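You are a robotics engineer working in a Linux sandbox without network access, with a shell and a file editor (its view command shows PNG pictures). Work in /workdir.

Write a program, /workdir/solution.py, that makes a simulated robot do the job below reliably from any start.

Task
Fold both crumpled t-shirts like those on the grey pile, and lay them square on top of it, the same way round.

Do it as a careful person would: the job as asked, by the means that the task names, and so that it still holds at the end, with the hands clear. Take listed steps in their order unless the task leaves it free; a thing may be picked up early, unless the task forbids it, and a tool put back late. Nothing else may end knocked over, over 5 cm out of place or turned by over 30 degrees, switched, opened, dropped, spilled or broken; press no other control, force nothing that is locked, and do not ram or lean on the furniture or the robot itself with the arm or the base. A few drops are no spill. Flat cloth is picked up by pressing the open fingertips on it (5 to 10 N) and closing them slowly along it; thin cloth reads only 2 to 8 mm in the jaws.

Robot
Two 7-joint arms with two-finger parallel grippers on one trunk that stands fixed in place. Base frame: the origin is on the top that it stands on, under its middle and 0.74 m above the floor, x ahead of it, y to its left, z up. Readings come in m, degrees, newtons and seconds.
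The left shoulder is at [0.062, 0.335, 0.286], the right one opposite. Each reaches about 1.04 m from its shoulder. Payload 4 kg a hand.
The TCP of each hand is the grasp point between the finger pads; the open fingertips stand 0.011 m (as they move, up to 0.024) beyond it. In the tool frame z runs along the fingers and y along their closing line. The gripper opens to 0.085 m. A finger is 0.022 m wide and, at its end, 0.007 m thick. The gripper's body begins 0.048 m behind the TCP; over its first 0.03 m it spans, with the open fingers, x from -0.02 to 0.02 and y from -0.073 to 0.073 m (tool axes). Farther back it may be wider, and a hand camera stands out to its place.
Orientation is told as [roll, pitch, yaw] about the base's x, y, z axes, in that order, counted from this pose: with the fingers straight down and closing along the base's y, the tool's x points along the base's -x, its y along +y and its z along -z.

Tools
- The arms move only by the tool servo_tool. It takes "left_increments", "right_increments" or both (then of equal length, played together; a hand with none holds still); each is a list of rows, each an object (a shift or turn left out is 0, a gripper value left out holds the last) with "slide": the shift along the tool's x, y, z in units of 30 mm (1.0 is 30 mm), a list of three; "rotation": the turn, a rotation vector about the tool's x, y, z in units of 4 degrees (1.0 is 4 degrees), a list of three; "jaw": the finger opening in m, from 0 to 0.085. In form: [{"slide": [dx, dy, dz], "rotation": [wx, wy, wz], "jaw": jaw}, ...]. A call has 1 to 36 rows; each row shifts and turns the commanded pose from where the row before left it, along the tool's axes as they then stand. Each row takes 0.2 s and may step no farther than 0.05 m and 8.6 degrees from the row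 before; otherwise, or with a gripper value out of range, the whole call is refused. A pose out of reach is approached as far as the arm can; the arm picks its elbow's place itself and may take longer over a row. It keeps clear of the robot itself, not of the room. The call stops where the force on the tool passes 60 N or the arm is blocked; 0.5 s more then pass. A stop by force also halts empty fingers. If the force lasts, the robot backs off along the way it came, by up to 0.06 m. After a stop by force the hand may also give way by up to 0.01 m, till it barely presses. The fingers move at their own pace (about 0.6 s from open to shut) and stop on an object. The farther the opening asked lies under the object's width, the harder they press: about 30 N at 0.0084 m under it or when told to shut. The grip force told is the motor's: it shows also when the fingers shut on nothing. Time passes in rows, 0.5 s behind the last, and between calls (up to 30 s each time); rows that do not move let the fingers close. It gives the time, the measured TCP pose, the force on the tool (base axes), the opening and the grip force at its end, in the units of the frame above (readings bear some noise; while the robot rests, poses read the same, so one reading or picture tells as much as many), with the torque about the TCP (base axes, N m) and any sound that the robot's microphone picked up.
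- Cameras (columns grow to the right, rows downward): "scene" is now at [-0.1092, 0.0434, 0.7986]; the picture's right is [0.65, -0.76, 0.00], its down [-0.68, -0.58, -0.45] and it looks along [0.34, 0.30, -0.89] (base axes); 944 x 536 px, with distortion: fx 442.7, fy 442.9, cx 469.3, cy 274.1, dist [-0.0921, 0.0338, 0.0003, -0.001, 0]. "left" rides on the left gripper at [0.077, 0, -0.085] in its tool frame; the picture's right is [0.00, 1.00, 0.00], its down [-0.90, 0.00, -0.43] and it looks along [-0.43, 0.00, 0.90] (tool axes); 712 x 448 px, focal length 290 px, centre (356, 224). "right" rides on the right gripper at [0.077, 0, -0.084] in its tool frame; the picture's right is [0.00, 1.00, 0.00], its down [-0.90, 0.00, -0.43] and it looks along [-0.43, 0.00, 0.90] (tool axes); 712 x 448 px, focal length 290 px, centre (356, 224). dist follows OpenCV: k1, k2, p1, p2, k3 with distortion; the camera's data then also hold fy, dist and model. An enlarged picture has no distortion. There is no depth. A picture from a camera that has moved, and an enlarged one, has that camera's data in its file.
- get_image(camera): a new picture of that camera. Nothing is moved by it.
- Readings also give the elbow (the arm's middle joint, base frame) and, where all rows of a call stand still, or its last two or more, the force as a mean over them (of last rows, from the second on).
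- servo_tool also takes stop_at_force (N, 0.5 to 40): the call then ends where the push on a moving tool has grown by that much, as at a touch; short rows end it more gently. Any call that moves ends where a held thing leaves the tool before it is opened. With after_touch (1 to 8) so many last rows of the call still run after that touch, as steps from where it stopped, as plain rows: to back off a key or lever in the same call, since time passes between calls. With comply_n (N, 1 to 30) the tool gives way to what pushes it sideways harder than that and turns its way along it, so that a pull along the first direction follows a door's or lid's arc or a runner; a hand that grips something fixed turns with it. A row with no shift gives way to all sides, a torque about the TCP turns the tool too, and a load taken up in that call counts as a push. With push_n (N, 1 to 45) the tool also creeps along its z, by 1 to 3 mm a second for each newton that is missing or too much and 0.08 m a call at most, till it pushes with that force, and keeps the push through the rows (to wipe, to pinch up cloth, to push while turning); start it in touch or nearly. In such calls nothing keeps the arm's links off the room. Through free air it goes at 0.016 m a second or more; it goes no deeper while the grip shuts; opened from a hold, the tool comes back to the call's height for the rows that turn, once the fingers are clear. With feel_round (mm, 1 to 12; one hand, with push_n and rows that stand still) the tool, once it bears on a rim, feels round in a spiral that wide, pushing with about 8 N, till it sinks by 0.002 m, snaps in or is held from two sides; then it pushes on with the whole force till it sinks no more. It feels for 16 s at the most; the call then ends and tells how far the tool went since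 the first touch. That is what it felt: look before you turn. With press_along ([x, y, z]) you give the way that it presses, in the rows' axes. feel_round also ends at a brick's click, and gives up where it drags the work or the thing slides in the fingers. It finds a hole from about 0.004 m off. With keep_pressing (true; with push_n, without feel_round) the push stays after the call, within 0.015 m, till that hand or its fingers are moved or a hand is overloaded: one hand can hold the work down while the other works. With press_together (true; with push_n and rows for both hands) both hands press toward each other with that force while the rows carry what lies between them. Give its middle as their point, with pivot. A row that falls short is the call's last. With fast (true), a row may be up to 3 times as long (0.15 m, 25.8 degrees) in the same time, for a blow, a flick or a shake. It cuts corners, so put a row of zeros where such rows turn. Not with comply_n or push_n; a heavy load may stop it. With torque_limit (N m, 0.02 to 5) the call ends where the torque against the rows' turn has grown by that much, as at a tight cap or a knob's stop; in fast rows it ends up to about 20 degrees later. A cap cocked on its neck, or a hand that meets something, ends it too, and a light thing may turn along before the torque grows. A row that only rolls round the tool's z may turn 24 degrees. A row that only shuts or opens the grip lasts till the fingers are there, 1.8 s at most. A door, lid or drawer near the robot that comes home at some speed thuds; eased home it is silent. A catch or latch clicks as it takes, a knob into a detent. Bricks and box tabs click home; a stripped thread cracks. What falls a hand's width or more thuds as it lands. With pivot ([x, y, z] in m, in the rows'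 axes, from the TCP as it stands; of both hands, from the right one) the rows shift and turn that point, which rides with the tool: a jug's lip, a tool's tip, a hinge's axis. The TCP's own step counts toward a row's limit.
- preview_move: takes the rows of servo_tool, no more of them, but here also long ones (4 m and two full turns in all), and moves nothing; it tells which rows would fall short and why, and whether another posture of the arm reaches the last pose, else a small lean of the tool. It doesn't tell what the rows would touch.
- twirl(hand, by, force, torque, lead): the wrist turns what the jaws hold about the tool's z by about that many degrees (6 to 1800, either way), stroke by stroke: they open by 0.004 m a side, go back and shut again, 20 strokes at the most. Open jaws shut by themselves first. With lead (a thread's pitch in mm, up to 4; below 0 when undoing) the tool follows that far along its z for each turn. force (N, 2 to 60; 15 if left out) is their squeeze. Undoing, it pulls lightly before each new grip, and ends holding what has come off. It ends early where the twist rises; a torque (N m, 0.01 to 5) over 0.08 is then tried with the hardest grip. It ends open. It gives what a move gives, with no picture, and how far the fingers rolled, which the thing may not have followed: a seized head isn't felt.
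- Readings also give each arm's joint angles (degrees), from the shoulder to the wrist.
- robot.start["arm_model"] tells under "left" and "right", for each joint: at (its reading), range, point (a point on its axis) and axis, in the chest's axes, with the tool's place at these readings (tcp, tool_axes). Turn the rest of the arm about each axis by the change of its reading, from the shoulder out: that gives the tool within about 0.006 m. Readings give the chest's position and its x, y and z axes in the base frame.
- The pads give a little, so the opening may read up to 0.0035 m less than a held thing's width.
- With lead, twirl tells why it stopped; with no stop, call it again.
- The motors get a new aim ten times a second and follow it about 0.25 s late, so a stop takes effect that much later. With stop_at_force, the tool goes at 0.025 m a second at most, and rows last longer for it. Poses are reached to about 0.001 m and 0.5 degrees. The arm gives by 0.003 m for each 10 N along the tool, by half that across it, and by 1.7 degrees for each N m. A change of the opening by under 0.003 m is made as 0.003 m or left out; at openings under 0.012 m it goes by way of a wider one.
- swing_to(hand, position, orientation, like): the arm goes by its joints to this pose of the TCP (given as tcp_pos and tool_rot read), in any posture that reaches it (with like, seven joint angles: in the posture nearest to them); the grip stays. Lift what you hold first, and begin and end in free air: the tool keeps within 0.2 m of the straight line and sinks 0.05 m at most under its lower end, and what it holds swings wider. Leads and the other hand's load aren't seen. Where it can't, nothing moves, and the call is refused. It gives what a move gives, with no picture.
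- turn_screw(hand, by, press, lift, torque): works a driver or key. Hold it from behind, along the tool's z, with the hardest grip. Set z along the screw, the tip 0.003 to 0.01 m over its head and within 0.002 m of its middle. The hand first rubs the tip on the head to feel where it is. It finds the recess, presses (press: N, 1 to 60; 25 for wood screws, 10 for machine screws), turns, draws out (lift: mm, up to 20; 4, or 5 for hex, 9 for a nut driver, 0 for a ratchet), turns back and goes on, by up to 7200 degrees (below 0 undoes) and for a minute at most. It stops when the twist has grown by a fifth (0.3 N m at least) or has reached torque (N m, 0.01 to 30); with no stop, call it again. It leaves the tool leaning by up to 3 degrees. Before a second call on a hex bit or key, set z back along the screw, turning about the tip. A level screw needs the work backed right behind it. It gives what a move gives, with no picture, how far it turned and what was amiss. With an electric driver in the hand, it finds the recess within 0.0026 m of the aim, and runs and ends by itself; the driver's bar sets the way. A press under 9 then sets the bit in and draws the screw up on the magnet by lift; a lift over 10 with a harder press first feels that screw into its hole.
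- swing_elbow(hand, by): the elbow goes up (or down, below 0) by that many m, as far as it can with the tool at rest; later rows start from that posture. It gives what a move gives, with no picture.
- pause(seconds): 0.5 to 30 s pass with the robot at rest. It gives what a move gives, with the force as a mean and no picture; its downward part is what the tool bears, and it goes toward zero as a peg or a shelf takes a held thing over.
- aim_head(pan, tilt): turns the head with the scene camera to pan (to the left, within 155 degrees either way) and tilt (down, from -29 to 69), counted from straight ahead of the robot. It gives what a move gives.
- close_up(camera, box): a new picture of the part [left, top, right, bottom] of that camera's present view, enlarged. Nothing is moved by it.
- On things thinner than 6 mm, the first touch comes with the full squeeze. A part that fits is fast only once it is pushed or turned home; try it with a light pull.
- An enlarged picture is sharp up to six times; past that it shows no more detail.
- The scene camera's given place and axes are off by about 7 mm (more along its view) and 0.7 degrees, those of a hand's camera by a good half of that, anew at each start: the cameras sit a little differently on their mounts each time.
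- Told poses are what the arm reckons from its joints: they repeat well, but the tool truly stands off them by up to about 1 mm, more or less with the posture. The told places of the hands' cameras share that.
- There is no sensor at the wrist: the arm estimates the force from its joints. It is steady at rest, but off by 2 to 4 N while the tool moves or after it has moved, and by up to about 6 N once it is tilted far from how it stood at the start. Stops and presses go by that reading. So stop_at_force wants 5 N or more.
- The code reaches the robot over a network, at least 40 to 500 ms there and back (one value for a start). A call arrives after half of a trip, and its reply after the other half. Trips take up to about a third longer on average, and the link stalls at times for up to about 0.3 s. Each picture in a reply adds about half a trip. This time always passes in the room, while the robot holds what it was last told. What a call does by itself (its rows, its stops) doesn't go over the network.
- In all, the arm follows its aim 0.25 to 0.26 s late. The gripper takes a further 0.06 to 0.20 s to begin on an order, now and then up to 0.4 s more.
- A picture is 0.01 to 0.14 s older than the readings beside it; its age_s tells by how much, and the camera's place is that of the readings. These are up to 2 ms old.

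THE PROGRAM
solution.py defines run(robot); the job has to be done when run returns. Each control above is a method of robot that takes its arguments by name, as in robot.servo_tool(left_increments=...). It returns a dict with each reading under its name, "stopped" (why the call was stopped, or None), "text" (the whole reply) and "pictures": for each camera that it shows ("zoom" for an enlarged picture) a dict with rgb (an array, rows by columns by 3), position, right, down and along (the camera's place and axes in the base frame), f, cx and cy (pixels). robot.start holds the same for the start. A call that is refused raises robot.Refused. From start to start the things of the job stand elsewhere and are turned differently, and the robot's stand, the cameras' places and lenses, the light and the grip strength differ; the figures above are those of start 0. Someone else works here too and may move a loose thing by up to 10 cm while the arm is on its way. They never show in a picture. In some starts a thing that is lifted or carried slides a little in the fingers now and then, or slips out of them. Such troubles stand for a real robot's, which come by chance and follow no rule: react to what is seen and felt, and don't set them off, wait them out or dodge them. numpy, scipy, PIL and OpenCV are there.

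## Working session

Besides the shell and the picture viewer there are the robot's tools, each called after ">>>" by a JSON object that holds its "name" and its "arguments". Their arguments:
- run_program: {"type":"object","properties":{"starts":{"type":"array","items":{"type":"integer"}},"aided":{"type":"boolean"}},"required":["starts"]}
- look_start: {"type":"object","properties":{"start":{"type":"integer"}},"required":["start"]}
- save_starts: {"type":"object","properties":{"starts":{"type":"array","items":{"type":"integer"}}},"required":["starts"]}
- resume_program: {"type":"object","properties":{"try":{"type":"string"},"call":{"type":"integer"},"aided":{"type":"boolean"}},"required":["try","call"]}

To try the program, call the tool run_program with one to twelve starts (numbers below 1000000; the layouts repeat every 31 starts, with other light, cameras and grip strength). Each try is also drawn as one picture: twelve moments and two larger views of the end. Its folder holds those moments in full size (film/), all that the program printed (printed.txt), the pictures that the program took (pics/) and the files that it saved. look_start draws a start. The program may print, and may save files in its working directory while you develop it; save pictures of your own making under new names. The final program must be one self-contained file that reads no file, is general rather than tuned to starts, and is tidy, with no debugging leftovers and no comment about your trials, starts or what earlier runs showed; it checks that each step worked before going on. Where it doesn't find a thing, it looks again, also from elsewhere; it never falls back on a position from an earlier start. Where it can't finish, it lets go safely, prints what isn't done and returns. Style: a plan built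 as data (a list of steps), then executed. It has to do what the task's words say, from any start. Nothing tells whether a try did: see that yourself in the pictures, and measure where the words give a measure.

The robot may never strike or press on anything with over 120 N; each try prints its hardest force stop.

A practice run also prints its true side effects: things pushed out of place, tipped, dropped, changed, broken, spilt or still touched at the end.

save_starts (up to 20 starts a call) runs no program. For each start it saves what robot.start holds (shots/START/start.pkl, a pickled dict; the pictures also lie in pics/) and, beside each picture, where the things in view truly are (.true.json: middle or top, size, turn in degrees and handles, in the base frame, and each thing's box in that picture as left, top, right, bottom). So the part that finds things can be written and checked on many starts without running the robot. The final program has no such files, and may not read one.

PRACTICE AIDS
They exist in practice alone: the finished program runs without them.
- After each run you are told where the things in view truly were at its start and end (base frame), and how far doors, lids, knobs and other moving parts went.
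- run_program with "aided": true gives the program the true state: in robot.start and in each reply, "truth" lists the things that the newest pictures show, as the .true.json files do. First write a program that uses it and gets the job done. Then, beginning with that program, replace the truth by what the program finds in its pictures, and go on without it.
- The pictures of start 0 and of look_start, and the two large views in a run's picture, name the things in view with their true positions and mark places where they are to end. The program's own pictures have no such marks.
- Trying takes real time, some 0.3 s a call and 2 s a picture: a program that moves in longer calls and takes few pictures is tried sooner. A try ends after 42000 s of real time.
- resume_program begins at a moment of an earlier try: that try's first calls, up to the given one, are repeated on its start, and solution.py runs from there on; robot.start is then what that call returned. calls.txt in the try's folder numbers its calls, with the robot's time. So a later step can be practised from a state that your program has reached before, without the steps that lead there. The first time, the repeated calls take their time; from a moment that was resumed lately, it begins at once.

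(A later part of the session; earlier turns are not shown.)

```bash
cd /workdir && cat src/10_arms.py src/20_sight.py
```

```text
import itertools
from dataclasses import dataclass, field, replace

import cv2
import numpy as np
from scipy import ndimage
from scipy.spatial import cKDTree
from scipy.spatial.transform import Rotation

HANDS = ("left", "right")
UP = np.array([0.0, 0.0, 1.0])


class Setback(Exception):
    """A step did not work out; the things have to be looked at again."""


def other(hand):
    return HANDS[1 - HANDS.index(hand)]


def norm(v):
    return np.linalg.norm(v, axis=-1)


def unit(v):
    return np.asarray(v, float) / (norm(v)[..., None] + 1e-12)


def heading(degrees):
    return np.stack([np.cos(np.radians(degrees)), np.sin(np.radians(degrees))], -1)


def bearing(v):
    v = np.asarray(v)
    return np.degrees(np.arctan2(v[..., 1], v[..., 0]))


def wrap(degrees, period=360.0):
    return (degrees + period / 2) % period - period / 2


def left_of(v):
    return np.stack([-v[..., 1], v[..., 0]], -1)


def at(xy, z):
    return np.array([xy[0], xy[1], z])


def excess(x):
    return np.maximum(x, 0.0)


def grid(low, high, step):
    return np.stack(np.meshgrid(*map(np.arange, low, high, (step, step))), -1).reshape(-1, 2)


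def first(item):
    return item[0]


# ------------------------------------------------------------------ arm geometry

FINGERS_DOWN = np.diag([-1.0, 1.0, -1.0])
SHOULDER = {"left": np.array([0.06, 0.33, 0.286]), "right": np.array([0.06, -0.33, 0.286])}
UPPER_ARM, FOREARM, WRIST_TO_TIP = 0.421, 0.314, 0.333
TCP_TO_TIP = 0.0235  # with the fingers nearly shut

# Balls that wrap the hand (tool axes, from the fingertips), the arm and the head's post.
HAND_BALLS = np.array([[0, 0, -0.015, 0.022], [0, -0.035, -0.08, 0.036], [0, 0.035, -0.08, 0.036],
                       [0.077, 0, -0.11, 0.022], [0, 0, -0.12, 0.045], [0.02, 0, -0.19, 0.063],
                       [0, 0, -0.265, 0.05], [0, 0, -0.333, 0.055]])
CAMERA, WRIST, ELBOW = 3, 7, 11
ARM_RADII = np.r_[HAND_BALLS[:, 3], 0.05, 0.05, 0.055, 0.075, 0.055, 0.05, 0.05, 0.07, 0.05, 0.05]
POST_BALLS = np.array([[0, 0, 0.03, 0.048], [0.03, 0, 0.1, 0.045], [-0.03, 0, 0.1, 0.05]]
                      + [[0.005 - 0.2 * z, 0, z, 0.035] for z in np.arange(0.17, 0.8, 0.07)]
                      + [[-0.12, 0, 0.82, 0.08]])
STAND_BALLS = np.array([[*SHOULDER[hand][:2], z, 0.05] for hand in HANDS for z in (0.02, 0.085, 0.15, 0.215, 0.28)])


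def tool_axes(closing, lean):
    """Tool axes for a closing line's bearing and the wrist's lean (a level vector, degrees)."""
    lean = np.asarray(lean, float)
    line = heading(np.broadcast_to(closing, lean.shape[:-1]))
    upright = np.zeros(lean.shape[:-1] + (3, 3))
    upright[..., :2, 0], upright[..., :2, 1], upright[..., 2, 2] = left_of(line), line, -1
    turn = np.concatenate([left_of(lean), np.zeros_like(lean[..., :1])], -1).reshape(-1, 3)
    return Rotation.from_rotvec(turn, degrees=True).as_matrix().reshape(upright.shape) @ upright


def posture(hand, tip, axes):
    """Elbow-up joint angles, the wrist's distance from the shoulder and the arm's balls."""
    shoulder = SHOULDER[hand]
    wrist = tip - WRIST_TO_TIP * axes[..., 2]
    span = wrist - shoulder
    reach, out = norm(span), unit(span * [1, 1, 0])
    bend = np.arccos(np.clip((reach ** 2 - UPPER_ARM ** 2 - FOREARM ** 2)
                             / (2 * UPPER_ARM * FOREARM), -0.99, 0.99))
    pitch = (np.arctan2(norm(span[..., :2]), span[..., 2])
             - np.arctan2(FOREARM * np.sin(bend), UPPER_ARM + FOREARM * np.cos(bend)))

    def pitched(angle):
        return out * np.sin(angle)[..., None] + UP * np.cos(angle)[..., None]

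    elbow = shoulder + UPPER_ARM * pitched(pitch)
    forearm = np.stack([pitched(pitch + bend + np.pi / 2), np.cross(UP, out), pitched(pitch + bend)], -2)
    m = forearm @ (axes * [-1, -1, 1])
    twist = np.arctan2(m[..., 1, 2], m[..., 0, 2])
    roll = np.arctan2(m[..., 1, 0] - m[..., 0, 1], m[..., 0, 0] + m[..., 1, 1]) - twist
    sign = 1 if hand == "left" else -1
    joints = np.degrees(np.stack([-sign * np.arctan2(out[..., 1], out[..., 0]), pitch, 0 * pitch, bend,
                                  sign * twist, np.arccos(np.clip(m[..., 2, 2], -1, 1)), sign * roll], -1))
    links = ([wrist + (elbow - wrist) * t for t in (0.25, 0.5, 0.75, 1)]
             + [elbow + (shoulder - elbow) * t for t in (0.25, 0.5, 0.75, 1)]
             + [0 * elbow + at(shoulder, z) for z in (0.16, 0.05)])
    balls = np.concatenate([tip[..., None, :] + HAND_BALLS[:, :3] @ np.swapaxes(axes, -1, -2),
                            np.stack(links, -2)], -2)
    return wrap(joints), reach, balls


def parked_pose(hand):
    """A pose out of the way, ahead of the shoulder."""
    return at(SHOULDER[hand][:2] + (0.44, 0), 0.3), tool_axes(-90, np.zeros(2))


def parked_balls(hand):
    return np.c_[posture(hand, *parked_pose(hand))[2], ARM_RADII]


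def gaps(balls, radii, others, other_radii):
    """For each ball, its clearance from the nearest of the others."""
    square = ((balls ** 2).sum(-1)[..., :, None] + (others ** 2).sum(-1)[..., None, :]
              - 2 * balls @ np.swapaxes(others, -1, -2))
    return (np.sqrt(excess(square)) - other_radii).min(-1) - radii


@dataclass
class Room:
    """What the arms keep clear of: walls as (outward normal, offset), and balls."""
    walls: list = field(default_factory=list)
    balls: np.ndarray = field(default_factory=lambda: np.zeros((0, 4)))

    def plus(self, balls):
        return Room(self.walls, np.vstack([self.balls, balls]))


def strain(hand, tip, axes, room):
    """How near a pose comes to the arm's limits (0 at ease, 1 at the limit), with its posture."""
    joints, reach, balls = posture(hand, tip, axes)
    fixed = np.vstack([POST_BALLS, STAND_BALLS, room.balls])
    limits = np.stack([(reach - 0.69) / 0.038, (0.285 - reach) / 0.03, (np.abs(joints[..., 0]) - 150) / 20,
                       -joints[..., 1] / 22, (np.abs(joints[..., 4]) - 60) / 60, (joints[..., 5] - 104) / 12,
                       (0.24 - norm(balls[..., WRIST, :2] - SHOULDER[hand][:2])) / 0.07,
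                       (0.07 - balls[..., CAMERA, 2]) / 0.025], -1)
    parts = [limits, (0.03 - gaps(balls[..., :13, :], ARM_RADII[:13], fixed[:, :3], fixed[:, 3])) / 0.03]
    parts += [(0.05 - (offset - balls[..., :13, :2] @ outward - ARM_RADII[:13])) / 0.04
              for outward, offset in room.walls]
    return excess(np.concatenate(parts, -1)), joints, balls


@dataclass
class Key:
    """A place that the fingertips pass on their way."""
    tip: np.ndarray
    closing: float             # bearing of the line along which the fingers close
    level: float = 0.0         # how much it matters that both fingertips are at one height
    speed: float = 0.2         # of the move that leads here
    lean: np.ndarray = field(default_factory=lambda: np.zeros(2))
    firm: float = 0.0          # how much it matters that the lean stays as given
    arch: float = 0.0          # if given, by how much the hand is to lean away from the other

    @property
    def axes(self):
        return tool_axes(self.closing, self.lean)

    def moved(self, shift, **changes):
        return replace(self, tip=self.tip + shift, **changes)

    def for_open_fingers(self):
        """The key that brings the lowest corner of the wide open fingertips to this one's height."""
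        return self.moved(np.abs(self.axes[2]) @ (0.011, 0.046, -0.0125) * UP)


@dataclass
class Fit:
    """Paths of the hands with their cost and their worst strain."""
    cost: float
    worst: float
    paths: dict

    @property
    def feasible(self):
        return self.worst <= 1


def with_midpoints(values, axis=0):
    values = np.moveaxis(np.asarray(values, float), axis, 0)
    dense = np.repeat(values, 2, 0)
    return np.moveaxis((dense[:-1] + dense[1:]) / 2, 0, axis)


def fit_leans(paths, room, rounds=12, guess=None):
    """Leans the hands along their paths so that the arms reach and stay apart; the guess is an earlier fit."""
    hands = list(paths)
    if len(hands) == 1:
        room = room.plus(parked_balls(other(hands[0])))
    tips, closing, wanted, level, firm, arch = (
        np.array([[getattr(key, name) for key in paths[h]] for h in hands], float)
        for name in ("tip", "closing", "lean", "level", "firm", "arch"))
    steps = norm(np.diff(tips, axis=1))[..., None]

    def residuals(leans):
        dense = with_midpoints(leans, 2)
        strains, arms, rolls = [], [], []
        for i, hand in enumerate(hands):
            axes = tool_axes(with_midpoints(closing[i]), dense[:, i])
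            near, joints, balls = strain(hand, with_midpoints(tips[i]) + 0 * axes[..., 0], axes, room)
            strains += [near, excess(norm(dense[:, i]) - 50)[..., None] / 20]
            arms.append(balls)
            rolls.append(np.abs(np.unwrap(joints[0, :, 6], period=360)).max())
        if len(hands) == 2:
            strains.append(excess(0.033 - gaps(arms[0], ARM_RADII, arms[1], ARM_RADII)) / 0.027)
        strains = np.concatenate(strains, -1)
        parts = [strains, (leans - wanted) * (1 / 50 + firm[..., None] / 3),
                 (leans * heading(closing)).sum(-1) * level / 5, np.diff(leans, axis=2) / (3 + 200 * steps)]
        parts.append(((leans * unit(tips - tips[::-1])[..., :2]).sum(-1) - arch) * (arch > 0) / 13)
        return np.hstack([p.reshape(len(leans), -1) for p in parts]), strains[0].max(), np.array(rolls)

    out = tips[..., :2] - np.array([SHOULDER[h][:2] for h in hands])[:, None]
    leans = wanted + unit(out) * (np.clip((0.45 - norm(out)) * 100, -30, 30) * (firm == 0))[..., None]
    if guess:
        leans = np.array([[key.lean for key in guess.paths[h]] for h in hands])
    probes = np.vstack([np.zeros(leans.size), 0.2 * np.eye(leans.size)]).reshape((-1,) + leans.shape)
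    for _ in range(rounds):
        r = residuals(leans + probes)[0]
        step = -np.linalg.lstsq((r[1:] - r[0]).T / 0.2, r[0], rcond=None)[0].reshape(leans.shape)
        tries = np.array([leans + np.clip(step, -20, 20) * s for s in (0, 0.1, 0.4, 1)])
        costs = (residuals(tries)[0] ** 2).sum(1)
        leans = tries[costs.argmin()]
        if costs.min() > 0.98 * costs[0]:
            break
    r, worst, rolls = residuals(leans[None])
    rolled = excess(rolls - 130) / 38
    fitted = {h: [replace(key, lean=lean) for key, lean in zip(paths[h], leans[i])] for i, h in enumerate(hands)}
    worst = max(worst, rolled.max())
    return Fit((r ** 2).sum() + (2 * rolled ** 2 + rolls / 1000 + 1000 * excess(rolled - 1)).sum()
               + 100 * excess(worst - 1) * (rounds > 0), worst, fitted)


def feasible_fits(ways, room, extra_cost=0.0):
    """Those ways (hand: keys) to make a move that the arms can follow, each hand its easier way round."""
    fits = []
    for paths in ways:
        flipped = [{hand: [replace(key, closing=key.closing + flip) for key in keys]
                    for (hand, keys), flip in zip(paths.items(), flips)}
                   for flips in itertools.product((0, 180), repeat=len(paths))]
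        fit = None
        for rounds in (2, 10):
            option = min(flipped, key=lambda option: fit_leans(option, room, 0, fit).cost)
            fit = fit_leans(option, room, rounds, fit)
        if fit.feasible:
            fits.append(replace(fit, cost=fit.cost + extra_cost))
    return sorted(fits, key=lambda fit: fit.cost)


def easiest(options, room, count=40):
    """The feasible fits of the cheapest options (cost, ways), the easiest first."""
    fits = []
    for cost, ways in sorted(options, key=first)[:count]:
        if cost == np.inf or len(fits) >= 3 and cost > fits[0].cost:
            break
        fits = sorted(fits + feasible_fits(ways, room, cost), key=lambda fit: fit.cost)
    return fits


# ------------------------------------------------------------------ moving

ROW_SECONDS, ROW_DEGREES, ROWS_PER_CALL = 0.2, 8.0, 36
THINNEST_GRIP, THICKEST_GRIP, LET_GO, WIDE_OPEN = 0.0007, 0.02, 0.026, 0.085


class Arms:
    """Moves the hands and keeps their commanded poses and the latest readings."""

    def __init__(self, robot):
        self.robot, self.walls = robot, []
        self.readings = dict(robot.start)
        self.aim = {hand: self.measured(hand) for hand in HANDS}

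    def call(self, control, **arguments):
        try:
            reply = getattr(self.robot, control)(**arguments)
        except self.robot.Refused as refusal:
            raise Setback(f"the robot refused a move: {refusal}") from refusal
        self.readings.update(reply)
        return reply

    def measured(self, hand):
        axes = Rotation.from_euler("xyz", self.readings[hand + "_tool_rot"], degrees=True).as_matrix()
        axes = axes @ FINGERS_DOWN
        return self.readings[hand + "_tcp_pos"] + TCP_TO_TIP * axes[:, 2], axes

    def tip(self, hand):
        return self.aim[hand][0]

    def opening(self, hand):
        return self.readings[hand + "_width"]

    def holds(self, hand):
        return THINNEST_GRIP < self.opening(hand) < THICKEST_GRIP

    def key(self, hand):
        """The hand's commanded pose as a key."""
        tip, axes = self.aim[hand]
        lean = -unit(axes[:2, 2]) * np.degrees(np.arccos(min(-axes[2, 2], 1)))
        upright = tool_axes(90, lean).T @ axes
        return Key(tip, bearing(FINGERS_DOWN @ upright[:, 1]), lean=lean, firm=1)

    @staticmethod
    def rows(start, poses):
        """Rows of increments that lead from a pose through poses (fingertip, axes, opening or None)."""
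        (tip, axes), rows = start, []
        for next_tip, next_axes, jaw in poses:
            shift = next_tip - tip - TCP_TO_TIP * (next_axes[:, 2] - axes[:, 2])
            turn = Rotation.from_matrix(axes.T @ next_axes).as_rotvec(degrees=True)
            rows.append({"slide": (axes.T @ shift / 0.03).tolist(), "rotation": (turn / 4).tolist()})
            if jaw is not None:
                rows[-1]["jaw"] = float(jaw)
            tip, axes = next_tip, next_axes
        return rows

    def rows_before_twist(self, hand, poses):
        """An upper arm that leans back twists as the arm turns: after how many poses that matters for a wall."""
        tips, axes = (np.array([pose[i] for pose in [self.aim[hand]] + poses]) for i in (0, 1))
        joints, _, balls = posture(hand, tips, axes)
        near_wall = np.any([offset - balls[:, ELBOW, :2] @ outward < 0.2 for outward, offset in self.walls], 0)
        twisting = (np.abs(wrap(joints[:, 0] - joints[0, 0])) > 15) & (joints[:, 1] < 0)
        return min(np.flatnonzero(near_wall & twisting), default=np.inf)

    def play(self, poses, **options):
        """Plays one pose a row for each hand given; raises Setback where the arms fall short."""
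        while any(poses.values()):
            safe = {hand: self.rows_before_twist(hand, poses[hand]) for hand in poses}
            count = min(ROWS_PER_CALL, *safe.values())
            part, poses = ({h: p[rows] for h, p in poses.items()} for rows in (slice(count), slice(count, None)))
            reply = self.call("servo_tool", **options,
< truncated lines 348-367 >
...eed * ROW_SECONDS), np.degrees(norm(turn)) / ROW_DEGREES)
            for hand, (tip, axes, shift, turn) in legs.items():
                poses[hand] += [(tip + shift * t, axes @ Rotation.from_rotvec(turn * t).as_matrix(), None)
                                for t in np.linspace(0, 1, int(np.ceil(count)) + 1)[1:]]
        return {hand: p[1:] for hand, p in poses.items()}

    def follow(self, paths, **options):
        self.play(self.poses_along(paths), **options)

    def can_follow(self, paths):
        rows = {h + "_increments": self.rows(self.aim[h], [(k.tip, k.axes, None) for k in keys])
                for h, keys in paths.items()}
        return "fall short" not in self.call("preview_move", **rows)["text"]

    def swing(self, hand, tip, axes):
        """Takes an empty hand through free air to a pose, elbow up; tells whether it got there."""
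        orientation = Rotation.from_matrix(axes @ FINGERS_DOWN).as_euler("xyz", degrees=True)
        try:
            reply = self.call("swing_to", hand=hand, position=(tip - TCP_TO_TIP * axes[:, 2]).tolist(),
                              orientation=orientation.tolist(), like=posture(hand, tip, axes)[0].tolist())
        except Setback:
            return False
        arrived = not reply["stopped"] and norm(self.measured(hand)[0] - tip) < 0.004
        self.aim[hand] = (tip, axes) if arrived else self.measured(hand)
        return arrived

    def untwist(self, hand, allowed=30):
        """Brings the elbow back up where the upper arm has twisted by more than is allowed."""
        if abs(self.readings[hand + "_joint angles"][2]) > allowed:
            self.swing(hand, *self.aim[hand])

    def set_jaws(self, hands, opening):
        if any(abs(self.opening(hand) - opening) > 0.003 for hand in hands):
            self.play({hand: [(*self.aim[hand], opening)] for hand in hands})

    def park(self, hand):
        """Takes a hand out of the way, after the other one where that blocks it."""
        def parked(hand):
            tip, axes = parked_pose(hand)
            return norm(self.tip(hand) - tip) < 0.005 or self.swing(hand, tip, axes)

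        return parked(hand) or parked(other(hand)) and parked(hand)

    def go_to_start(self, fits, opening):
        """Takes the hands to the start of the first fit that the robot can follow; gives its paths."""
        for fit in fits[:4]:
            for hand in HANDS:
                self.park(hand)
            self.set_jaws(fit.paths, opening)
            starts = [(hand, keys[0].tip, keys[0].axes) for hand, keys in fit.paths.items()]
            blocked = [start for start in starts if not self.swing(*start)]
            if all(self.swing(*start) for start in blocked) and self.can_follow(fit.paths):
                return fit.paths
        raise Setback("the arms find no way to make the move")

    def touch_down(self, hand, depth):
        """Lowers a hand till it meets something."""
        try:
            self.follow({hand: [self.key(hand).moved(-depth * UP, speed=0.012)]}, stop_at_force=5)
        except Setback:
            return
        raise Setback("the fingers met nothing")

    def pinch(self, keys, opening):
        """Presses the open fingertips on the cloth and closes them slowly along it; tells whether all hold it."""
        self.follow({hand: [key.moved(0.03 * UP)] for hand, key in keys.items()})
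        rows = [(0.015, 1), (0.006, 1), (0, 1), (0.0002, 1), (0.0004, 0.75), (0.0006, 0.5), (0.0008, 0.3),
                (0.001, 0), (0.0012, 0), (0.0014, 0), (0.0016, 0), (0.004, 0), (0.012, 0), (0.025, 0)]
        self.play({hand: [(key.tip + UP * (rise + 0.011 * abs(key.axes[2, 0])), key.axes, opening * share)
                          for rise, share in rows] for hand, key in keys.items()})
        return all(self.holds(hand) for hand in keys)

    def release(self, keys, cloth, sweep=0.012):
        """Opens the fingers a little and draws them along their closing line, away from the cloth's middle."""
        rows = [(0.0003, 0), (0.0006, 0), (0.001, 0), (0.0015, 0.3), (0.002, 0.6), (0.015, 1), (0.05, 1)]
        poses = {}
        for hand, key in keys.items():
            line = heading(key.closing)
            away = line * np.copysign(sweep, line @ (key.tip[:2] - cloth))
            poses[hand] = [(key.tip + at(away * share, rise), key.axes, LET_GO) for rise, share in rows]
        self.play(poses)


# ------------------------------------------------------------------ pictures

TABLE_SIZE = np.array([0.8, 1.6])


def robot_balls(arms, but=None):
    """Balls (x, y, z, radius) that wrap the robot as it stands, but for one hand."""
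    balls = [POST_BALLS[:-2] * [1, 1, 1, 0.9], STAND_BALLS]
    for hand in HANDS:
        tip, axes = arms.measured(hand)
        elbow = np.array(arms.readings[hand + "_elbow"])
        links = np.vstack([np.linspace(SHOULDER[hand], elbow, 14),
                           np.linspace(elbow, tip - WRIST_TO_TIP * axes[:, 2], 10)])
        balls.append(np.c_[links, np.full(len(links), 0.07)])
        if hand != but:
            balls.append(np.c_[tip + HAND_BALLS[:, :3] @ axes.T, np.full(len(HAND_BALLS), 0.075)])
    return np.vstack(balls)


class View:
    """A picture with its camera, and the part of it that the robot leaves free."""

    def __init__(self, picture, camera, arms, table=None, offset=(0, 0, 0)):
        self.rgb, self.table = np.ascontiguousarray(picture["rgb"]), table
        self.axes = np.array([picture[name] for name in ("right", "down", "along")])
        self.place = picture["position"] + offset @ self.axes
        self.lens = np.array([[picture["f"], 0, picture["cx"]],
                              [0, picture.get("fy", picture["f"]), picture["cy"]], [0, 0, 1]])
        self.distortion = np.array(picture.get("dist", np.zeros(5)), float)
        self.free = np.ones(self.rgb.shape[:2], np.uint8)
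        rows, columns = np.indices(self.free.shape)
        rays = self.rays(np.stack([columns, rows], -1)[2::4, 2::4])
        balls = robot_balls(arms, but=camera)
        offsets = balls[:, :3] - self.place
        hidden = (rays @ offsets.T > np.sqrt(excess(norm(offsets) ** 2 - balls[:, 3] ** 2))).any(-1)
        self.free[hidden[rows // 4, columns // 4]] = 0
        if camera in HANDS:
            across, down = (columns - picture["cx"]) / picture["f"], (rows - picture["cy"]) / picture["f"]
            gap = arms.opening(camera) * 4 - 0.05
            self.free[(down > 0.16 + 0.5 * excess(np.abs(across) - 0.55)) & (np.abs(across) > gap)] = 0
            self.free[down > 0.58] = 0

    def rays(self, pixels):
        flat = cv2.undistortPoints(np.float64(pixels).reshape(-1, 1, 2), self.lens, self.distortion)[:, 0]
        return unit(np.c_[flat, np.ones(len(flat))] @ self.axes).reshape(np.shape(pixels)[:-1] + (3,))

    def chart(self, centre, half, cell, z=0.0, covered=None):
        """The level plane at height z as seen from straight above; 'covered' tells where cloth is expected."""
        steps = np.arange(-half, half, cell)
        places = np.stack(np.meshgrid(steps, steps), -1) + centre
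        local = (np.dstack([places, np.full(places.shape[:2], z)]) - self.place) @ self.axes.T
        flat = local[..., :2] / np.maximum(local[..., 2:], 1e-3)
        square = np.minimum((flat ** 2).sum(-1, keepdims=True), 4)
        flat = flat * (1 + self.distortion[0] * square + self.distortion[1] * square ** 2)
        pixels = np.float32(flat * self.lens.diagonal()[:2] + self.lens[:2, 2])
        rgb = cv2.remap(self.rgb, pixels, None, cv2.INTER_LINEAR, borderMode=cv2.BORDER_REPLICATE)
        seen = cv2.remap(self.free, pixels, None, cv2.INTER_NEAREST) > 0
        bare = seen & (self.table.margin(places) > 0) if self.table else seen
        return Chart(places, rgb, seen, bare & ~covered(places) if covered else bare)


class Chart:
    """A map of colours, told as lightness and tint against the bare table."""

    def __init__(self, places, rgb, seen, bare):
        self.places, self.seen = places, seen
        self.corner, self.cell = places[0, 0], places[0, 1, 0] - places[0, 0, 0]
        tone = np.log(cv2.GaussianBlur(np.float32(rgb), (0, 0), 0.8) + 8)
        if bare.any():
            known = tone[bare]
            tone -= np.median(known[known.sum(1) >= np.percentile(known.sum(1), 70)], axis=0)
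        self.light, self.tint = tone.mean(-1), tone[..., ::2] - tone[..., 1:2]
        self.stripe = seen & (self.tint[..., 1] < -0.36) & (self.light > -0.9)

    def fill_from(self, chart):
        """Takes over from another chart of the same places what this one has not seen."""
        gap = ~self.seen
        for name in ("light", "tint", "stripe", "seen"):
            getattr(self, name)[gap] = getattr(chart, name)[gap]

    def cells(self, points):
        return (np.asarray(points) - self.corner) / self.cell

    def sample(self, image, points):
        return ndimage.map_coordinates(np.float32(image), np.moveaxis(self.cells(points), -1, 0)[::-1],
                                       order=1, mode="nearest")

    def cloth(self, tint):
        """Where cloth of that tint shows; grey cloth where the tint is None."""
        dark = self.seen & (self.light < -0.38)
        if tint is None:
            return dark & (norm(self.tint) < 0.3) & (self.tint[..., 1] - self.tint[..., 0] > 0.06)
        return dark & (self.tint @ unit(tint) > np.maximum(0.42 * norm(tint), 0.85 * norm(self.tint)))

    def coloured_cloth(self):
        return self.seen & (self.light < -0.5) & (norm(self.tint) > 0.28) & (self.tint[..., 1] > -0.2)

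    def distance_from(self, mask):
        return cv2.distanceTransform(np.uint8(~mask), cv2.DIST_L2, 5) * self.cell

    def patches(self, mask, least=0.008):
        """The connected patches of a mask with their holes filled, the largest first."""
        labels, _ = ndimage.label(ndimage.binary_fill_holes(ndimage.binary_opening(mask)))
        areas = np.bincount(labels.ravel())[1:] * self.cell ** 2
        return [labels == i + 1 for i in np.argsort(-areas) if areas[i] > least]

    def outline(self, patch, step=0.004):
        """Evenly spaced points round a patch, anticlockwise."""
        ring = max(cv2.findContours(np.uint8(patch), cv2.RETR_EXTERNAL, cv2.CHAIN_APPROX_NONE)[0], key=len)
        ring = ndimage.gaussian_filter1d(np.float64(ring[::-1, 0]), 1, axis=0, mode="wrap")
        return resampled(self.corner + ring * self.cell, step)


def closed(mask, cells):
    """The mask with its gaps of up to so many cells bridged."""
    disc = cv2.getStructuringElement(cv2.MORPH_ELLIPSE, (cells, cells))
    return cv2.morphologyEx(np.uint8(mask), cv2.MORPH_CLOSE, disc) > 0


def resampled(ring, step):
    ring = np.vstack([ring, ring[:1]])
    along = np.r_[0, np.cumsum(norm(np.diff(ring, axis=0)))]
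    return np.stack([np.interp(np.arange(0, along[-1], step), along, ring[:, i]) for i in (0, 1)], -1)


@dataclass
class Table:
    """The top's four edges as outward normals and offsets, the one that the robot faces first."""
    normals: np.ndarray
    offsets: np.ndarray

    def margin(self, points):
        """How far points lie within the edges."""
        return (self.offsets - np.asarray(points) @ self.normals.T).min(-1)

    def run_from(self, points, direction, margin):
        """How far all the points can go in a direction and keep that margin."""
        gaps = self.offsets - margin - points @ self.normals.T
        return (gaps / np.maximum(self.normals @ direction, 1e-3)).min()

    def refine(self, chart):
        """Corrects the front edge by a closer view of it."""
        near = [(np.array(middle) @ self.normals[0], length) for angle, length, *middle in straight_edges(chart)
                if abs(wrap(angle - bearing(self.normals[0]))) < 3]
        near = [(offset, length) for offset, length in near if abs(offset - self.offsets[0]) < 0.04]
        if near:
            self.offsets[0] = max(near, key=lambda edge: edge[1])[0]

    @property
    def walls(self):
        """Planes that the arms stay behind: a wall may stand at any edge but the front one."""
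        return [(normal, max(offset + 0.03, (STAND_BALLS[:, :2] @ normal).max() + 0.14))
                for normal, offset in zip(self.normals[1:], self.offsets[1:])]


def straight_edges(chart):
    """Sharp straight edges where the bare top ends, as (outward bearing, length in sight, x, y)."""
    lines = cv2.createLineSegmentDetector().detect(np.uint8(np.clip(220 + 300 * chart.light, 0, 255)))[0]
    for ends in [] if lines is None else chart.corner + lines.reshape(-1, 2, 2) * chart.cell:
        if norm(ends[1] - ends[0]) > 0.1:
            outward = left_of(unit(ends[1] - ends[0]))
            outward *= np.sign(outward @ ends[0])
            inside, outside = (np.linspace(*ends, 40) + side * 0.008 * outward for side in (-1, 1))
            inner, outer = chart.sample(chart.light, [inside, outside])
            sharp = (inner > -0.42) & (inner - outer > 0.06) & (chart.sample(chart.seen, outside) > 0.5)
            if (length := norm(ends[1] - ends[0]) * sharp.mean()) > 0.1:
                yield bearing(outward), length, *ends.mean(0)


def find_table(charts):
    """Fits the top's rectangle round the robot to the straight edges in sight."""
    segments = np.array([edge for chart in charts for edge in straight_edges(chart)]).reshape(-1, 4)
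    if len(segments) < 3:
        raise Setback("the table's edges are not in sight")
    angles, lengths, middles = segments[:, 0], segments[:, 1], segments[:, 2:]
    apart = wrap(angles - angles[:, None], 90)
    votes = (np.abs(apart) < 2.5) * lengths ** 2
    best = votes.sum(1).argmax()
    square = angles[best] + np.average(apart[best], weights=votes[best])
    near = grid((0.1, 0.1), TABLE_SIZE - 0.1, 0.005)
    offsets, fits = np.c_[near, TABLE_SIZE - near], []
    for front in wrap(np.array([square, square + 90]), 180):
        normals = heading(front + np.arange(4) * 90)
        sides = (heading(angles) @ normals.T).argmax(1)
        support = np.zeros(offsets.shape)
        for side, length, reaches in zip(sides, lengths * (votes[best] > 0), middles @ normals.T):
            support[:, side] += (length * np.exp(-((reaches[side] - offsets[:, side]) / 0.025) ** 2)
                                 * (reaches < offsets + 0.04).all(1))
        scores = np.sqrt(support).sum(1)
        fits.append((scores.max(), Table(normals, offsets[scores.argmax()].copy())))
    return max(fits, key=first)[1]


def find_things(chart, table):
    """The garments on the table: (tint, or None for the grey pile; middle; area in sight)."""
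    on_table = table.margin(chart.places) > 0
    things = [(np.median(chart.tint[patch], axis=0), patch)
              for patch in chart.patches(chart.coloured_cloth() & on_table, 0.004)]
    things += [(None, patch) for patch in chart.patches(chart.cloth(None) & on_table, 0.006)]
    return [(tint, chart.places[patch].mean(0), patch.sum() * chart.cell ** 2) for tint, patch in things]
```

```bash
cd /workdir && sed -n 345,370p src/10_arms.py; cat src/25_shirt.py src/30_moves.py
```

```text
            count = min(ROWS_PER_CALL, *safe.values())
            part, poses = ({h: p[rows] for h, p in poses.items()} for rows in (slice(count), slice(count, None)))
            reply = self.call("servo_tool", **options,
                              **{h + "_increments": self.rows(self.aim[h], p) for h, p in part.items()})
            if reply["stopped"] or "out of reach" in reply["text"]:
                self.aim.update({h: self.measured(h) for h in part})
                raise Setback(reply["stopped"] or "a pose was out of reach")
            self.aim.update({h: p[-1][:2] for h, p in part.items()})
            for hand in part:
                if safe[hand] == count:
                    self.untwist(hand, 10)

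    def poses_along(self, paths):
        """Cuts the hands' paths of keys into poses a row apart."""
        poses = {hand: [(*self.aim[hand], None)] for hand in paths}
        for keys in zip(*paths.values()):
            legs, count = {}, 1
            for hand, key in zip(paths, keys):
                tip, axes, _ = poses[hand][-1]
                turn = Rotation.from_matrix(axes.T @ key.axes).as_rotvec()
                legs[hand] = tip, axes, key.tip - tip, turn
                length = norm(key.tip - tip) + TCP_TO_TIP * norm(turn)
                count = max(count, length / (key.speed * ROW_SECONDS), np.degrees(norm(turn)) / ROW_DEGREES)
            for hand, (tip, axes, shift, turn) in legs.items():
                poses[hand] += [(tip + shift * t, axes @ Rotation.from_rotvec(turn * t).as_matrix(), None)
                                for t in np.linspace(0, 1, int(np.ceil(count)) + 1)[1:]]


# ------------------------------------------------------------------ the shirt's pattern

@dataclass
class Frame:
    """Axes on a garment: 'along' runs toward its collar and 'across' to the left of that."""
    origin: np.ndarray
    collar: float

    @property
    def along(self):
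        return heading(self.collar)

    @property
    def across(self):
        return left_of(self.along)

    def place(self, local):
        return self.origin + np.asarray(local) @ [self.along, self.across]

    def local(self, points):
        return (points - self.origin) @ np.transpose([self.along, self.across])

    def carrying(self, local):
        return Frame(self.place(local.origin), self.collar + local.collar)


def mirrored(half):
    half = np.array(half, float)
    return np.vstack([half * [1, -1], half[::-1]])


def filled(polygon, step=0.03):
    """Points on and within a polygon."""
    points = grid(polygon.min(0), polygon.max(0), step)
    inside = [cv2.pointPolygonTest(np.float32(polygon), point.tolist(), False) > 0 for point in points]
    return np.vstack([resampled(polygon, step), points[inside]])


def peaks(ring, window):
    return ring == ndimage.maximum_filter1d(ring, window, mode="wrap")


# A flat t-shirt, counted from the middle of its hem.
HALF_BODY, ARMPIT, STRIPE, LENGTH = 0.157, 0.25, 0.262, 0.418
PATTERN = mirrored([(0, HALF_BODY), (ARMPIT, HALF_BODY), (0.255, 0.19), (0.32, 0.215), (0.4, 0.065), (LENGTH, 0.05)])
# Where the sides are folded under: narrower than the result, since the folds ease while it hangs.
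FOLD_AT_HEM, FOLD_AT_SHOULDER = 0.083, 0.0805
FOLD_LINE = np.array([(0.035, FOLD_AT_HEM), (0.35, FOLD_AT_SHOULDER)])
TUCKED_LEVELS = np.arange(0.05, 0.34, 0.02)
# Where the tucked shirt is taken to be doubled, and how far behind the pile's middle the fingers then end.
WAIST, WAIST_SPREAD, FOLD_BEHIND_MIDDLE = 0.189, 0.042, 0.09
TOLERANCE, STICKING_OUT = 0.025, 0.015  # what is allowed in a folded shirt


class Sighting:
    """A garment as it lies in a chart."""

    def __init__(self, chart, patch, table, tint):
        self.chart, self.patch, self.table = chart, patch, table
        self.outline = chart.outline(patch)
        self.middle = chart.places[patch].mean(0)
        self.hidden = chart.sample(ndimage.binary_dilation(~chart.seen, iterations=3), self.outline) > 0.5
        others = ndimage.binary_opening(chart.coloured_cloth() & ~chart.cloth(tint) & ~patch, iterations=4)
        apart = chart.distance_from(others & (table.margin(chart.places) > 0))
        self.free = patch & (apart >= min(0.05, apart[patch].max() / 2))  # where a pinch takes no other shirt along

    def covers(self, points):
        return self.chart.sample(self.patch, points) > 0.5

    def extent(self, start, direction):
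        """How far the cloth reaches from a point on it."""
        steps = np.arange(0, 0.5, 0.001)
        return steps[np.argmin(self.covers(start + steps[:, None] * direction))]

    def on_print(self, points):
        return self.chart.sample(self.patch & (self.chart.stripe | (self.chart.light > -0.38)), points) > 0.5

    def shows_print(self):
        return (self.chart.stripe & self.patch).sum() * self.chart.cell ** 2 > 0.0001

    def stripe(self):
        """A frame on the print's yellow stripe, if all of it shows; the collar may lie either way."""
        for patch in self.chart.patches(closed(self.chart.stripe, 9) & self.patch, 0.001):
            points = self.chart.places[patch]
            variances, axes = np.linalg.eigh(np.cov(points.T))
            if np.sqrt(12 * variances[1]) > 0.088:
                return Frame(points.mean(0), bearing(axes[:, 0]))
        return None

    def body(self):
        """The frame of a shirt that lies face up at its full length, else None."""
        frame = self.stripe()
        if frame is None:
            return None
        above, below = (self.extent(frame.origin, side * frame.along) for side in (1, -1))
        if above > below:
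            frame, above, below = Frame(frame.origin, frame.collar + 180), below, above
        if not (0.115 < above < 0.17 and STRIPE - 0.04 < below < STRIPE + 0.03):
            return None
        body, offsets = Frame(frame.place((-STRIPE, 0)), frame.collar), []
        for side in (-1, 1):
            half = np.median(self.half_widths(body, side, (0.06, 0.08, 0.1)))
            if half > 0.04 and not self.overhangs(body, side, [0.08]).all():
                offsets.append(side * (half - (HALF_BODY if half > 0.122 else FOLD_AT_HEM)))
        frame.collar -= np.degrees(np.mean(offsets or 0) / (STRIPE - 0.08))
        return Frame(frame.place((-STRIPE, 0)), frame.collar)

    def half_widths(self, body, side, levels):
        return np.array([self.extent(body.place((level, 0)), side * body.across) for level in levels])

    def overhangs(self, body, side, levels):
        """At which of those levels that side of the body reaches the table's edge."""
        return self.table.margin(body.place(np.c_[levels, side * self.half_widths(body, side, levels)])) < 0.003

    def is_open(self, body, side):
        """Whether that side of the body lies spread out, up to its shoulder."""
        levels = (0.06, 0.13, 0.2)
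        lacking = HALF_BODY - self.half_widths(body, side, levels)
        shoulder = body.place((0.387, side * FOLD_AT_SHOULDER))
        return (((np.abs(lacking) < 0.025) | self.overhangs(body, side, levels) & (lacking > 0)).all()
                and (self.covers([shoulder])[0] or self.table.margin(shoulder) < 0.01))

    def is_tucked(self, body, side):
        """Whether that side of the body is folded under, with nothing sticking out."""
        widths = self.half_widths(body, side, TUCKED_LEVELS)
        return 0.055 < widths.min() and widths.max() < 0.11

    def strip(self, body):
        """The frame along the middle between the two tucked sides."""
        left, right = (self.half_widths(body, side, TUCKED_LEVELS) for side in (1, -1))
        slope, offset = np.polyfit(TUCKED_LEVELS, (left - right) / 2, 1)
        return body.carrying(Frame((0, offset), np.degrees(slope)))

    def fills(self, body):
        """Whether the cloth covers the body of a shirt in that frame, as far as it lies on the table."""
        points = body.place(filled(mirrored([(0, 0.14), (0.33, 0.14)]), 0.01))
        return self.covers(points[self.table.margin(points) > 0]).mean() > 0.88

    def fold_grips(self, body, side):
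        """Where to take a flat shirt to tuck a side under: near the hem and near the shoulder."""
        hem = STRIPE - self.extent(body.place((STRIPE, side * 0.05)), -body.along)
        return body.place(FOLD_LINE * (1, side) + [(hem, 0), (0, 0)])

    def packet(self):
        """The frame on the stripe of a folded shirt, with the corners of its outline in that frame."""
        frame = self.stripe()
        if frame is None:
            raise Setback("the print of the folded shirt does not show")
        if frame.local(self.middle)[0] < 0:
            frame.collar += 180
        local = frame.local(self.outline)
        return frame, local.min(0), local.max(0)

    def flaw_on(self, pile, shape, tints_below):
        """What is amiss with a folded shirt on a pile of that shape and those tints, if anything."""
        stripe, local, half = self.stripe(), pile.local(self.outline), shape.max(0)
        low, high = local.min(0), local.max(0)
        if stripe is None or pile.local(stripe.origin)[0] > 0 or abs(pile.local(stripe.origin)[1]) > TOLERANCE:
            return "does not show its front in the middle"
        below = ndimage.binary_opening(np.any([self.chart.cloth(tint) for tint in tints_below], 0), iterations=3)
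        below = pile.local(self.chart.places[below & (self.table.margin(self.chart.places) > 0)])
        beyond = np.maximum(below - high, low - below).max(1)
        if (np.abs([high - half, low + half, high - low - 2 * half]).max() > TOLERANCE
                or ((TOLERANCE < beyond) & (beyond < TOLERANCE + 0.01)).sum() * self.chart.cell ** 2 > 0.0003):
            return "does not match the pile's edges"
        sides = np.array([self.half_widths(pile, side, np.arange(-0.09, 0.075, 0.01)) for side in (-1, 1)])
        if (sides.max(1) - np.median(sides, 1)).max() > STICKING_OUT:
            return "sticks out at a side"
        filling = cv2.contourArea(np.float32(local)) / np.prod(high - low)
        if filling < 0.77 or abs(wrap(stripe.collar - pile.collar, 180)) > 10:
            return "does not lie square"
        return None

    def hem(self, held):
        """The frame on the edge across from the two points held, with its half width, if it is as wide as a hem."""
        frame = self.frame_from(held)
        for turn in (0, -7, 7, -14, 14):
            along, across = Frame(frame.origin, frame.collar + turn).local(self.outline).T
            widths = [np.ptp(across[along > along.max() - depth]) for depth in (0.035, 0.055, 0.075)]
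            if 0.28 < widths[0] and widths[-1] < min(0.335, widths[0] + 0.025):
                along[along < along.max() - 0.07] = -np.inf
                corners = self.outline[[np.argmax(along + side * across) for side in (-1, 1)]]
                return self.frame_from(corners), norm(corners[1] - corners[0]) / 2
        return None

    def just_within(self, corner):
        cloth = self.chart.places[self.free]
        return cloth[norm(cloth - corner) < norm(cloth - corner).min() + 0.028].mean(0)

    def tips(self, held=None):
        """Points just within the outline's tips, the farthest first: from the middle, or from where it was held."""
        distance = norm(self.outline - self.middle)
        farthest = sorted(np.flatnonzero(peaks(distance, 25)), key=distance.item, reverse=True)
        tips = [self.just_within(corner) for corner in self.outline[farthest]]
        if held is not None and len(held) == 1:
            tips.sort(key=lambda tip: -norm(tip - held[0]))
        elif held is not None:
            trailing = left_of(unit(held[1] - held[0]))
            tips.sort(key=lambda tip: -tip @ trailing)
            hindmost = self.just_within(self.outline[np.argmax(self.outline @ trailing)])
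            if (hindmost - tips[0]) @ trailing > 0.025:
                tips.insert(0, hindmost)
        return [tip for tip in tips if self.table.margin(tip) > 0.015] or [self.middle]

    def tips_near(self, points):
        tips = np.array(self.tips())
        return tips[norm(tips[:, None] - points).argmin(0)]

    def loose_sleeve(self, held):
        """The tip of a sleeve that sticks out away from the two points held: a corner near an armpit's notch."""
        ring, aside = self.outline, self.frame_from(held).local(self.outline)[:, 0]
        bend = wrap(bearing(np.roll(ring, -6, 0) - ring) - bearing(ring - np.roll(ring, 6, 0)))
        notches = ring[peaks(-bend, 15) & (bend < -45) & (aside > 0.04) & ~self.hidden]
        by_notch = (np.abs(norm(ring[:, None] - notches) - 0.08) < 0.045).any(1)
        aside *= peaks(bend, 15) & (bend > 35) & by_notch & (self.table.margin(ring) > 0)
        return self.just_within(ring[aside.argmax()]) if aside.max() > 0.1 else None

    def end_pairs(self, held=None):
        """The two tips farthest apart or, after two were held, the tip farthest aside with each of those."""
        tips = self.tips(held)
        if held is None or len(held) == 1:
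            pairs = [max(itertools.product(tips, repeat=2), key=lambda pair: norm(pair[1] - pair[0]))]
        elif abs(self.frame_from(held).local(tips[0])[0]) > 0.1:
            pairs = [(tips[0], end) for end in self.tips_near(held)]
        else:
            return []
        pairs.sort(key=lambda pair: -norm(pair[1] - pair[0]))
        return [np.array(pair) for pair in pairs if norm(pair[1] - pair[0]) > 0.34]

    def frame_from(self, ends):
        """The frame on the line between two points, looking toward the cloth."""
        frame = Frame(ends.mean(0), bearing(ends[1] - ends[0]) - 90)
        return Frame(frame.origin, frame.collar + 180 * (frame.local(self.middle)[0] < 0))

    def inner_cloth(self):
        """Points well within the cloth and the table."""
        cloth = self.chart.places[self.free & (self.chart.distance_from(~self.patch) > 0.016)]
        return np.vstack([cloth[self.table.margin(cloth) > 0.018], self.middle])

    def sleeves(self, body, half_span):
        """Where to take a flat shirt by its sleeves."""
        cloth = self.inner_cloth()
        return cloth[norm(cloth[:, None] - body.place(mirrored([(0.315, half_span)]))).argmin(0)]


# ------------------------------------------------------------------ paths for the hands

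PRESSED, HOVER, HAUL_HEIGHT, TRAIL_LENGTH = -0.0015, 0.16, 0.6, 0.5
HUB = np.array([0.38, 0.0])
HEM_BITE, HEM_INSET = 0.013, 0.026


def with_hover(keys):
    """Adds the places in free air from which a path begins and at which it ends."""
    before, after = (key.moved(HOVER * UP, level=0, firm=0, speed=0.2) for key in (keys[0], keys[-1]))
    return [before] + keys + [after]


def clear_of_arms(point):
    """The point, moved outward as far as two hands need to pass the nearer arm's stand."""
    base = min((SHOULDER[hand][:2] for hand in HANDS), key=lambda base: norm(point - base))
    return base + unit(point - base) * max(norm(point - base), 0.22)


def pair_ways(grips, closings, stages):
    """Ways for two hands to take cloth at two points and carry it through stages.

    A stage is (middle of the grips, how far they have turned or None for a turn at ease, height, speed).
    """
    middle, half, line = np.mean(grips, 0), norm(grips[1] - grips[0]) / 2, bearing(grips[1] - grips[0])
    for hands, at_ease in ((("right", "left"), 90), (("left", "right"), -90)):
        between = (wrap(line - at_ease) + wrap(line + stages[-1][1] - at_ease)) / 4
        poses = [np.array([*place, at_ease + (between if turn is None else wrap(line + turn - at_ease)), z, speed])
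                 for place, turn, z, speed in [(middle, 0, PRESSED, 0.2)] + stages]
        if max(abs(pose[2] - at_ease) for pose in poses) > 125:
            continue
        dense = poses[:1]
        for start, end in zip(poses, poses[1:]):
            count = int(abs(end[2] - start[2]) // 30) + 1
            dense += [np.r_[clear_of_arms(pose[:2]), pose[2:4], end[4]]
                      for pose in np.linspace(start, end, count + 1)[1:-1]] + [end]
        yield {hand: with_hover([Key(at((x, y) + side * half * heading(turn), z), closing + turn - dense[0][2],
                                     1.0 if i == 0 else 0.3 * (z < 0.02), speed)
                                 for i, (x, y, turn, z, speed) in enumerate(dense)])
               for hand, side, closing in zip(hands, (-1, 1), closings)}


def lay_ways(held, grips, goal, descent, splay):
    """Lifts cloth by its edge (frame 'held') till it hangs free, and trails it out into 'goal'.

    The descent is rows of (distance before the end, height, speed); the closing lines point inward by the splay.
    """
    middle, top = np.mean(grips, 0), descent[0][1]
    stages = [(0.6 * middle + 0.4 * HUB, 0, 0.22, 0.25), (HUB, None, top, 0.25)]
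    stages += [(goal.place(held.local(middle) + (before, 0)), goal.collar - held.collar, z, speed)
               for before, z, speed in descent]
    return pair_ways(grips, held.collar - splay * np.sign(held.local(grips)[:, 1]), stages)


def hem_ways(held, half, goal):
    """Hangs a shirt by the corners of its hem and lays it flat."""
    descent = [(0.425, 0.478, 0.22), (0.425, 0.438, 0.04), (0.355, 0.378, 0.15), (0.107, 0.11, 0.22),
               (0.027, 0.03, 0.15), (0, 0.008, 0.1)]
    return lay_ways(held, held.place(mirrored([(HEM_BITE, half - HEM_INSET)])), goal, descent, 90)


def hanging_length(grips):
    """How far a shirt can hang below two points on its shoulders or sleeves."""
    return np.interp(norm(grips[1] - grips[0]), (0.28, 0.39, 0.47), (0.39, 0.34, 0.29))


def ends_ways(held, grips, goal, spare):
    """Hangs a shirt by two ends and drags what hangs lowest out straight, the more gently the more room is spare."""
    length, before = hanging_length(grips), np.clip(spare + 0.04, 0, 0.1)
    landing = before + 1.3 * length - 0.11
    descent = [(landing + 0.05, length + 0.08, 0.22), (landing, length + 0.03, 0.1), (before, 0.11, 0.22),
               (0, 0.008, 0.15)]
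    return [paths for splay in (0, 90) for paths in lay_ways(held, grips, goal, descent, splay)]


def tuck_ways(body, side, grips, goal, height=0.14):
    """Lifts a shirt along a fold line till its side hangs, lays it back over that side and draws it into 'goal'."""
    middle = body.local(grips.mean(0))
    stages = [(frame.place(middle - (0, side * inward)), frame.collar - body.collar, z, speed)
              for frame, inward, z, speed in (
                  (body, 0.35 * height, 0.7 * height, 0.15), (body, height, height + 0.015, 0.15),
                  (body, 0.93 * height, 0.78 * height, 0.12), (body, 0.53 * height, 0.32 * height, 0.12),
                  (body, 0.03, 0.025, 0.1), (goal, 0.002, 0.013, 0.06))]
    return pair_ways(grips, [body.collar + 90] * 2, stages)


def stack_ways(body, pile, top, shy):
    """Lifts a tucked shirt across its middle and lays it, doubled, on the pile with the hem half under.

    In lifting, the hands lean farther apart, which arches the fold and keeps the hanging sides from spreading.
    Where room is short, they stay shy of the pile's collar end by that much.
    """
    grips, drop = body.place(mirrored([(WAIST, WAIST_SPREAD)])), LENGTH - WAIST - 0.02
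    stages = [(grips.mean(0), 0, 0.12, 0.15), (grips.mean(0), 0, top + drop + 0.06, 0.2)]
    for before, z, speed in ((drop + 0.02, drop + 0.06, 0.15), (drop + 0.02, drop + 0.02, 0.025),
                             (drop - 0.02, drop - 0.035, 0.12), (0.06, 0.045, 0.12), (0, 0.02, 0.06)):
        along = before - FOLD_BEHIND_MIDDLE - shy * (0.4 + 0.6 * before / drop)
        stages.append((pile.place((along, 0)), pile.collar - body.collar, top + z, speed))
    for paths in pair_ways(grips, [body.collar] * 2, stages):
        yield {hand: [key.moved(0.006 * (i > 1) * unit(key.tip - paths[other(hand)][i].tip), arch=22 + 7 * (i > 1))
                      for i, key in enumerate(keys)] for hand, keys in paths.items()}


def haul_route(hand, start, trail, berth):
    """Points from start to a trail's far end, as high as the arm is at ease, round the front of its stand."""
    base, end = SHOULDER[hand][:2], trail.place((TRAIL_LENGTH + 0.08, 0))
    arc = np.linspace(bearing(start - base), bearing(end - base), 5)
    corners = [start, *(base + berth * heading(arc[1:-1])), end] if np.ptp(arc) > 110 else [start, end]
    points = np.vstack([start] + [np.linspace(a, b, int(norm(b - a) // 0.16) + 2)[1:]
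                                  for a, b in zip(corners, corners[1:])]) - base
    radii = np.maximum(norm(points), berth)
    return np.c_[base + unit(points) * radii[:, None],
                 np.interp(radii, (0.2, 0.31, 0.55, 0.8), (0.3, HAUL_HEIGHT, HAUL_HEIGHT, 0.38))]


def trail_keys(hand, start, route, trail):
    """From a key on, lifts cloth till it hangs free, lands its low end and trails the rest out."""
    base = SHOULDER[hand][:2]
    tips = [at((start.tip + route[0]) / 2, max(0.25, start.tip[2])), *route, at(route[-1], min(0.52, route[-1, 2])),
            at(trail.place((0.1, 0)), 0.06), at(trail.origin, 0.012)]
    return [Key(tip, start.closing + 0.7 * (bearing(tip[:2] - base) - bearing(start.tip[:2] - base)),
                0.3 * (tip[2] < 0.02), 0.24) for tip in tips]


def haul_ways(hand, grip, closing, route, trail):
    start = Key(grip + PRESSED * UP, closing, 1.0)
    yield {hand: with_hover([start] + trail_keys(hand, start, route, trail))}


def tow_ways(start, end, top):
    """Rests the open fingertips on the pile and slides it along."""
    for hand in HANDS:
        out = (start + end) / 2 - SHOULDER[hand][:2]
        for lean in (-48, -42, -36, -30, -15, 0, 15, 30):
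            keys = [Key(at(spot, top), bearing(out) - 90, speed=0.06, lean=lean * unit(out), firm=3)
                    for spot in (start, end)]
            yield {hand: with_hover(keys)}


def push_ways(start, end, inward, height, level):
    """Pushes the pile on its side with the open fingertips, the hand leaning away from it."""
    keys = [Key(at(spot, height), bearing(inward) + 90, level, 0.08, -30 * inward, 0.2)
            for spot in (start - 0.05 * inward, *np.linspace(start, end, 3), end - 0.05 * inward)]
    return ({hand: with_hover(keys)} for hand in HANDS)
```

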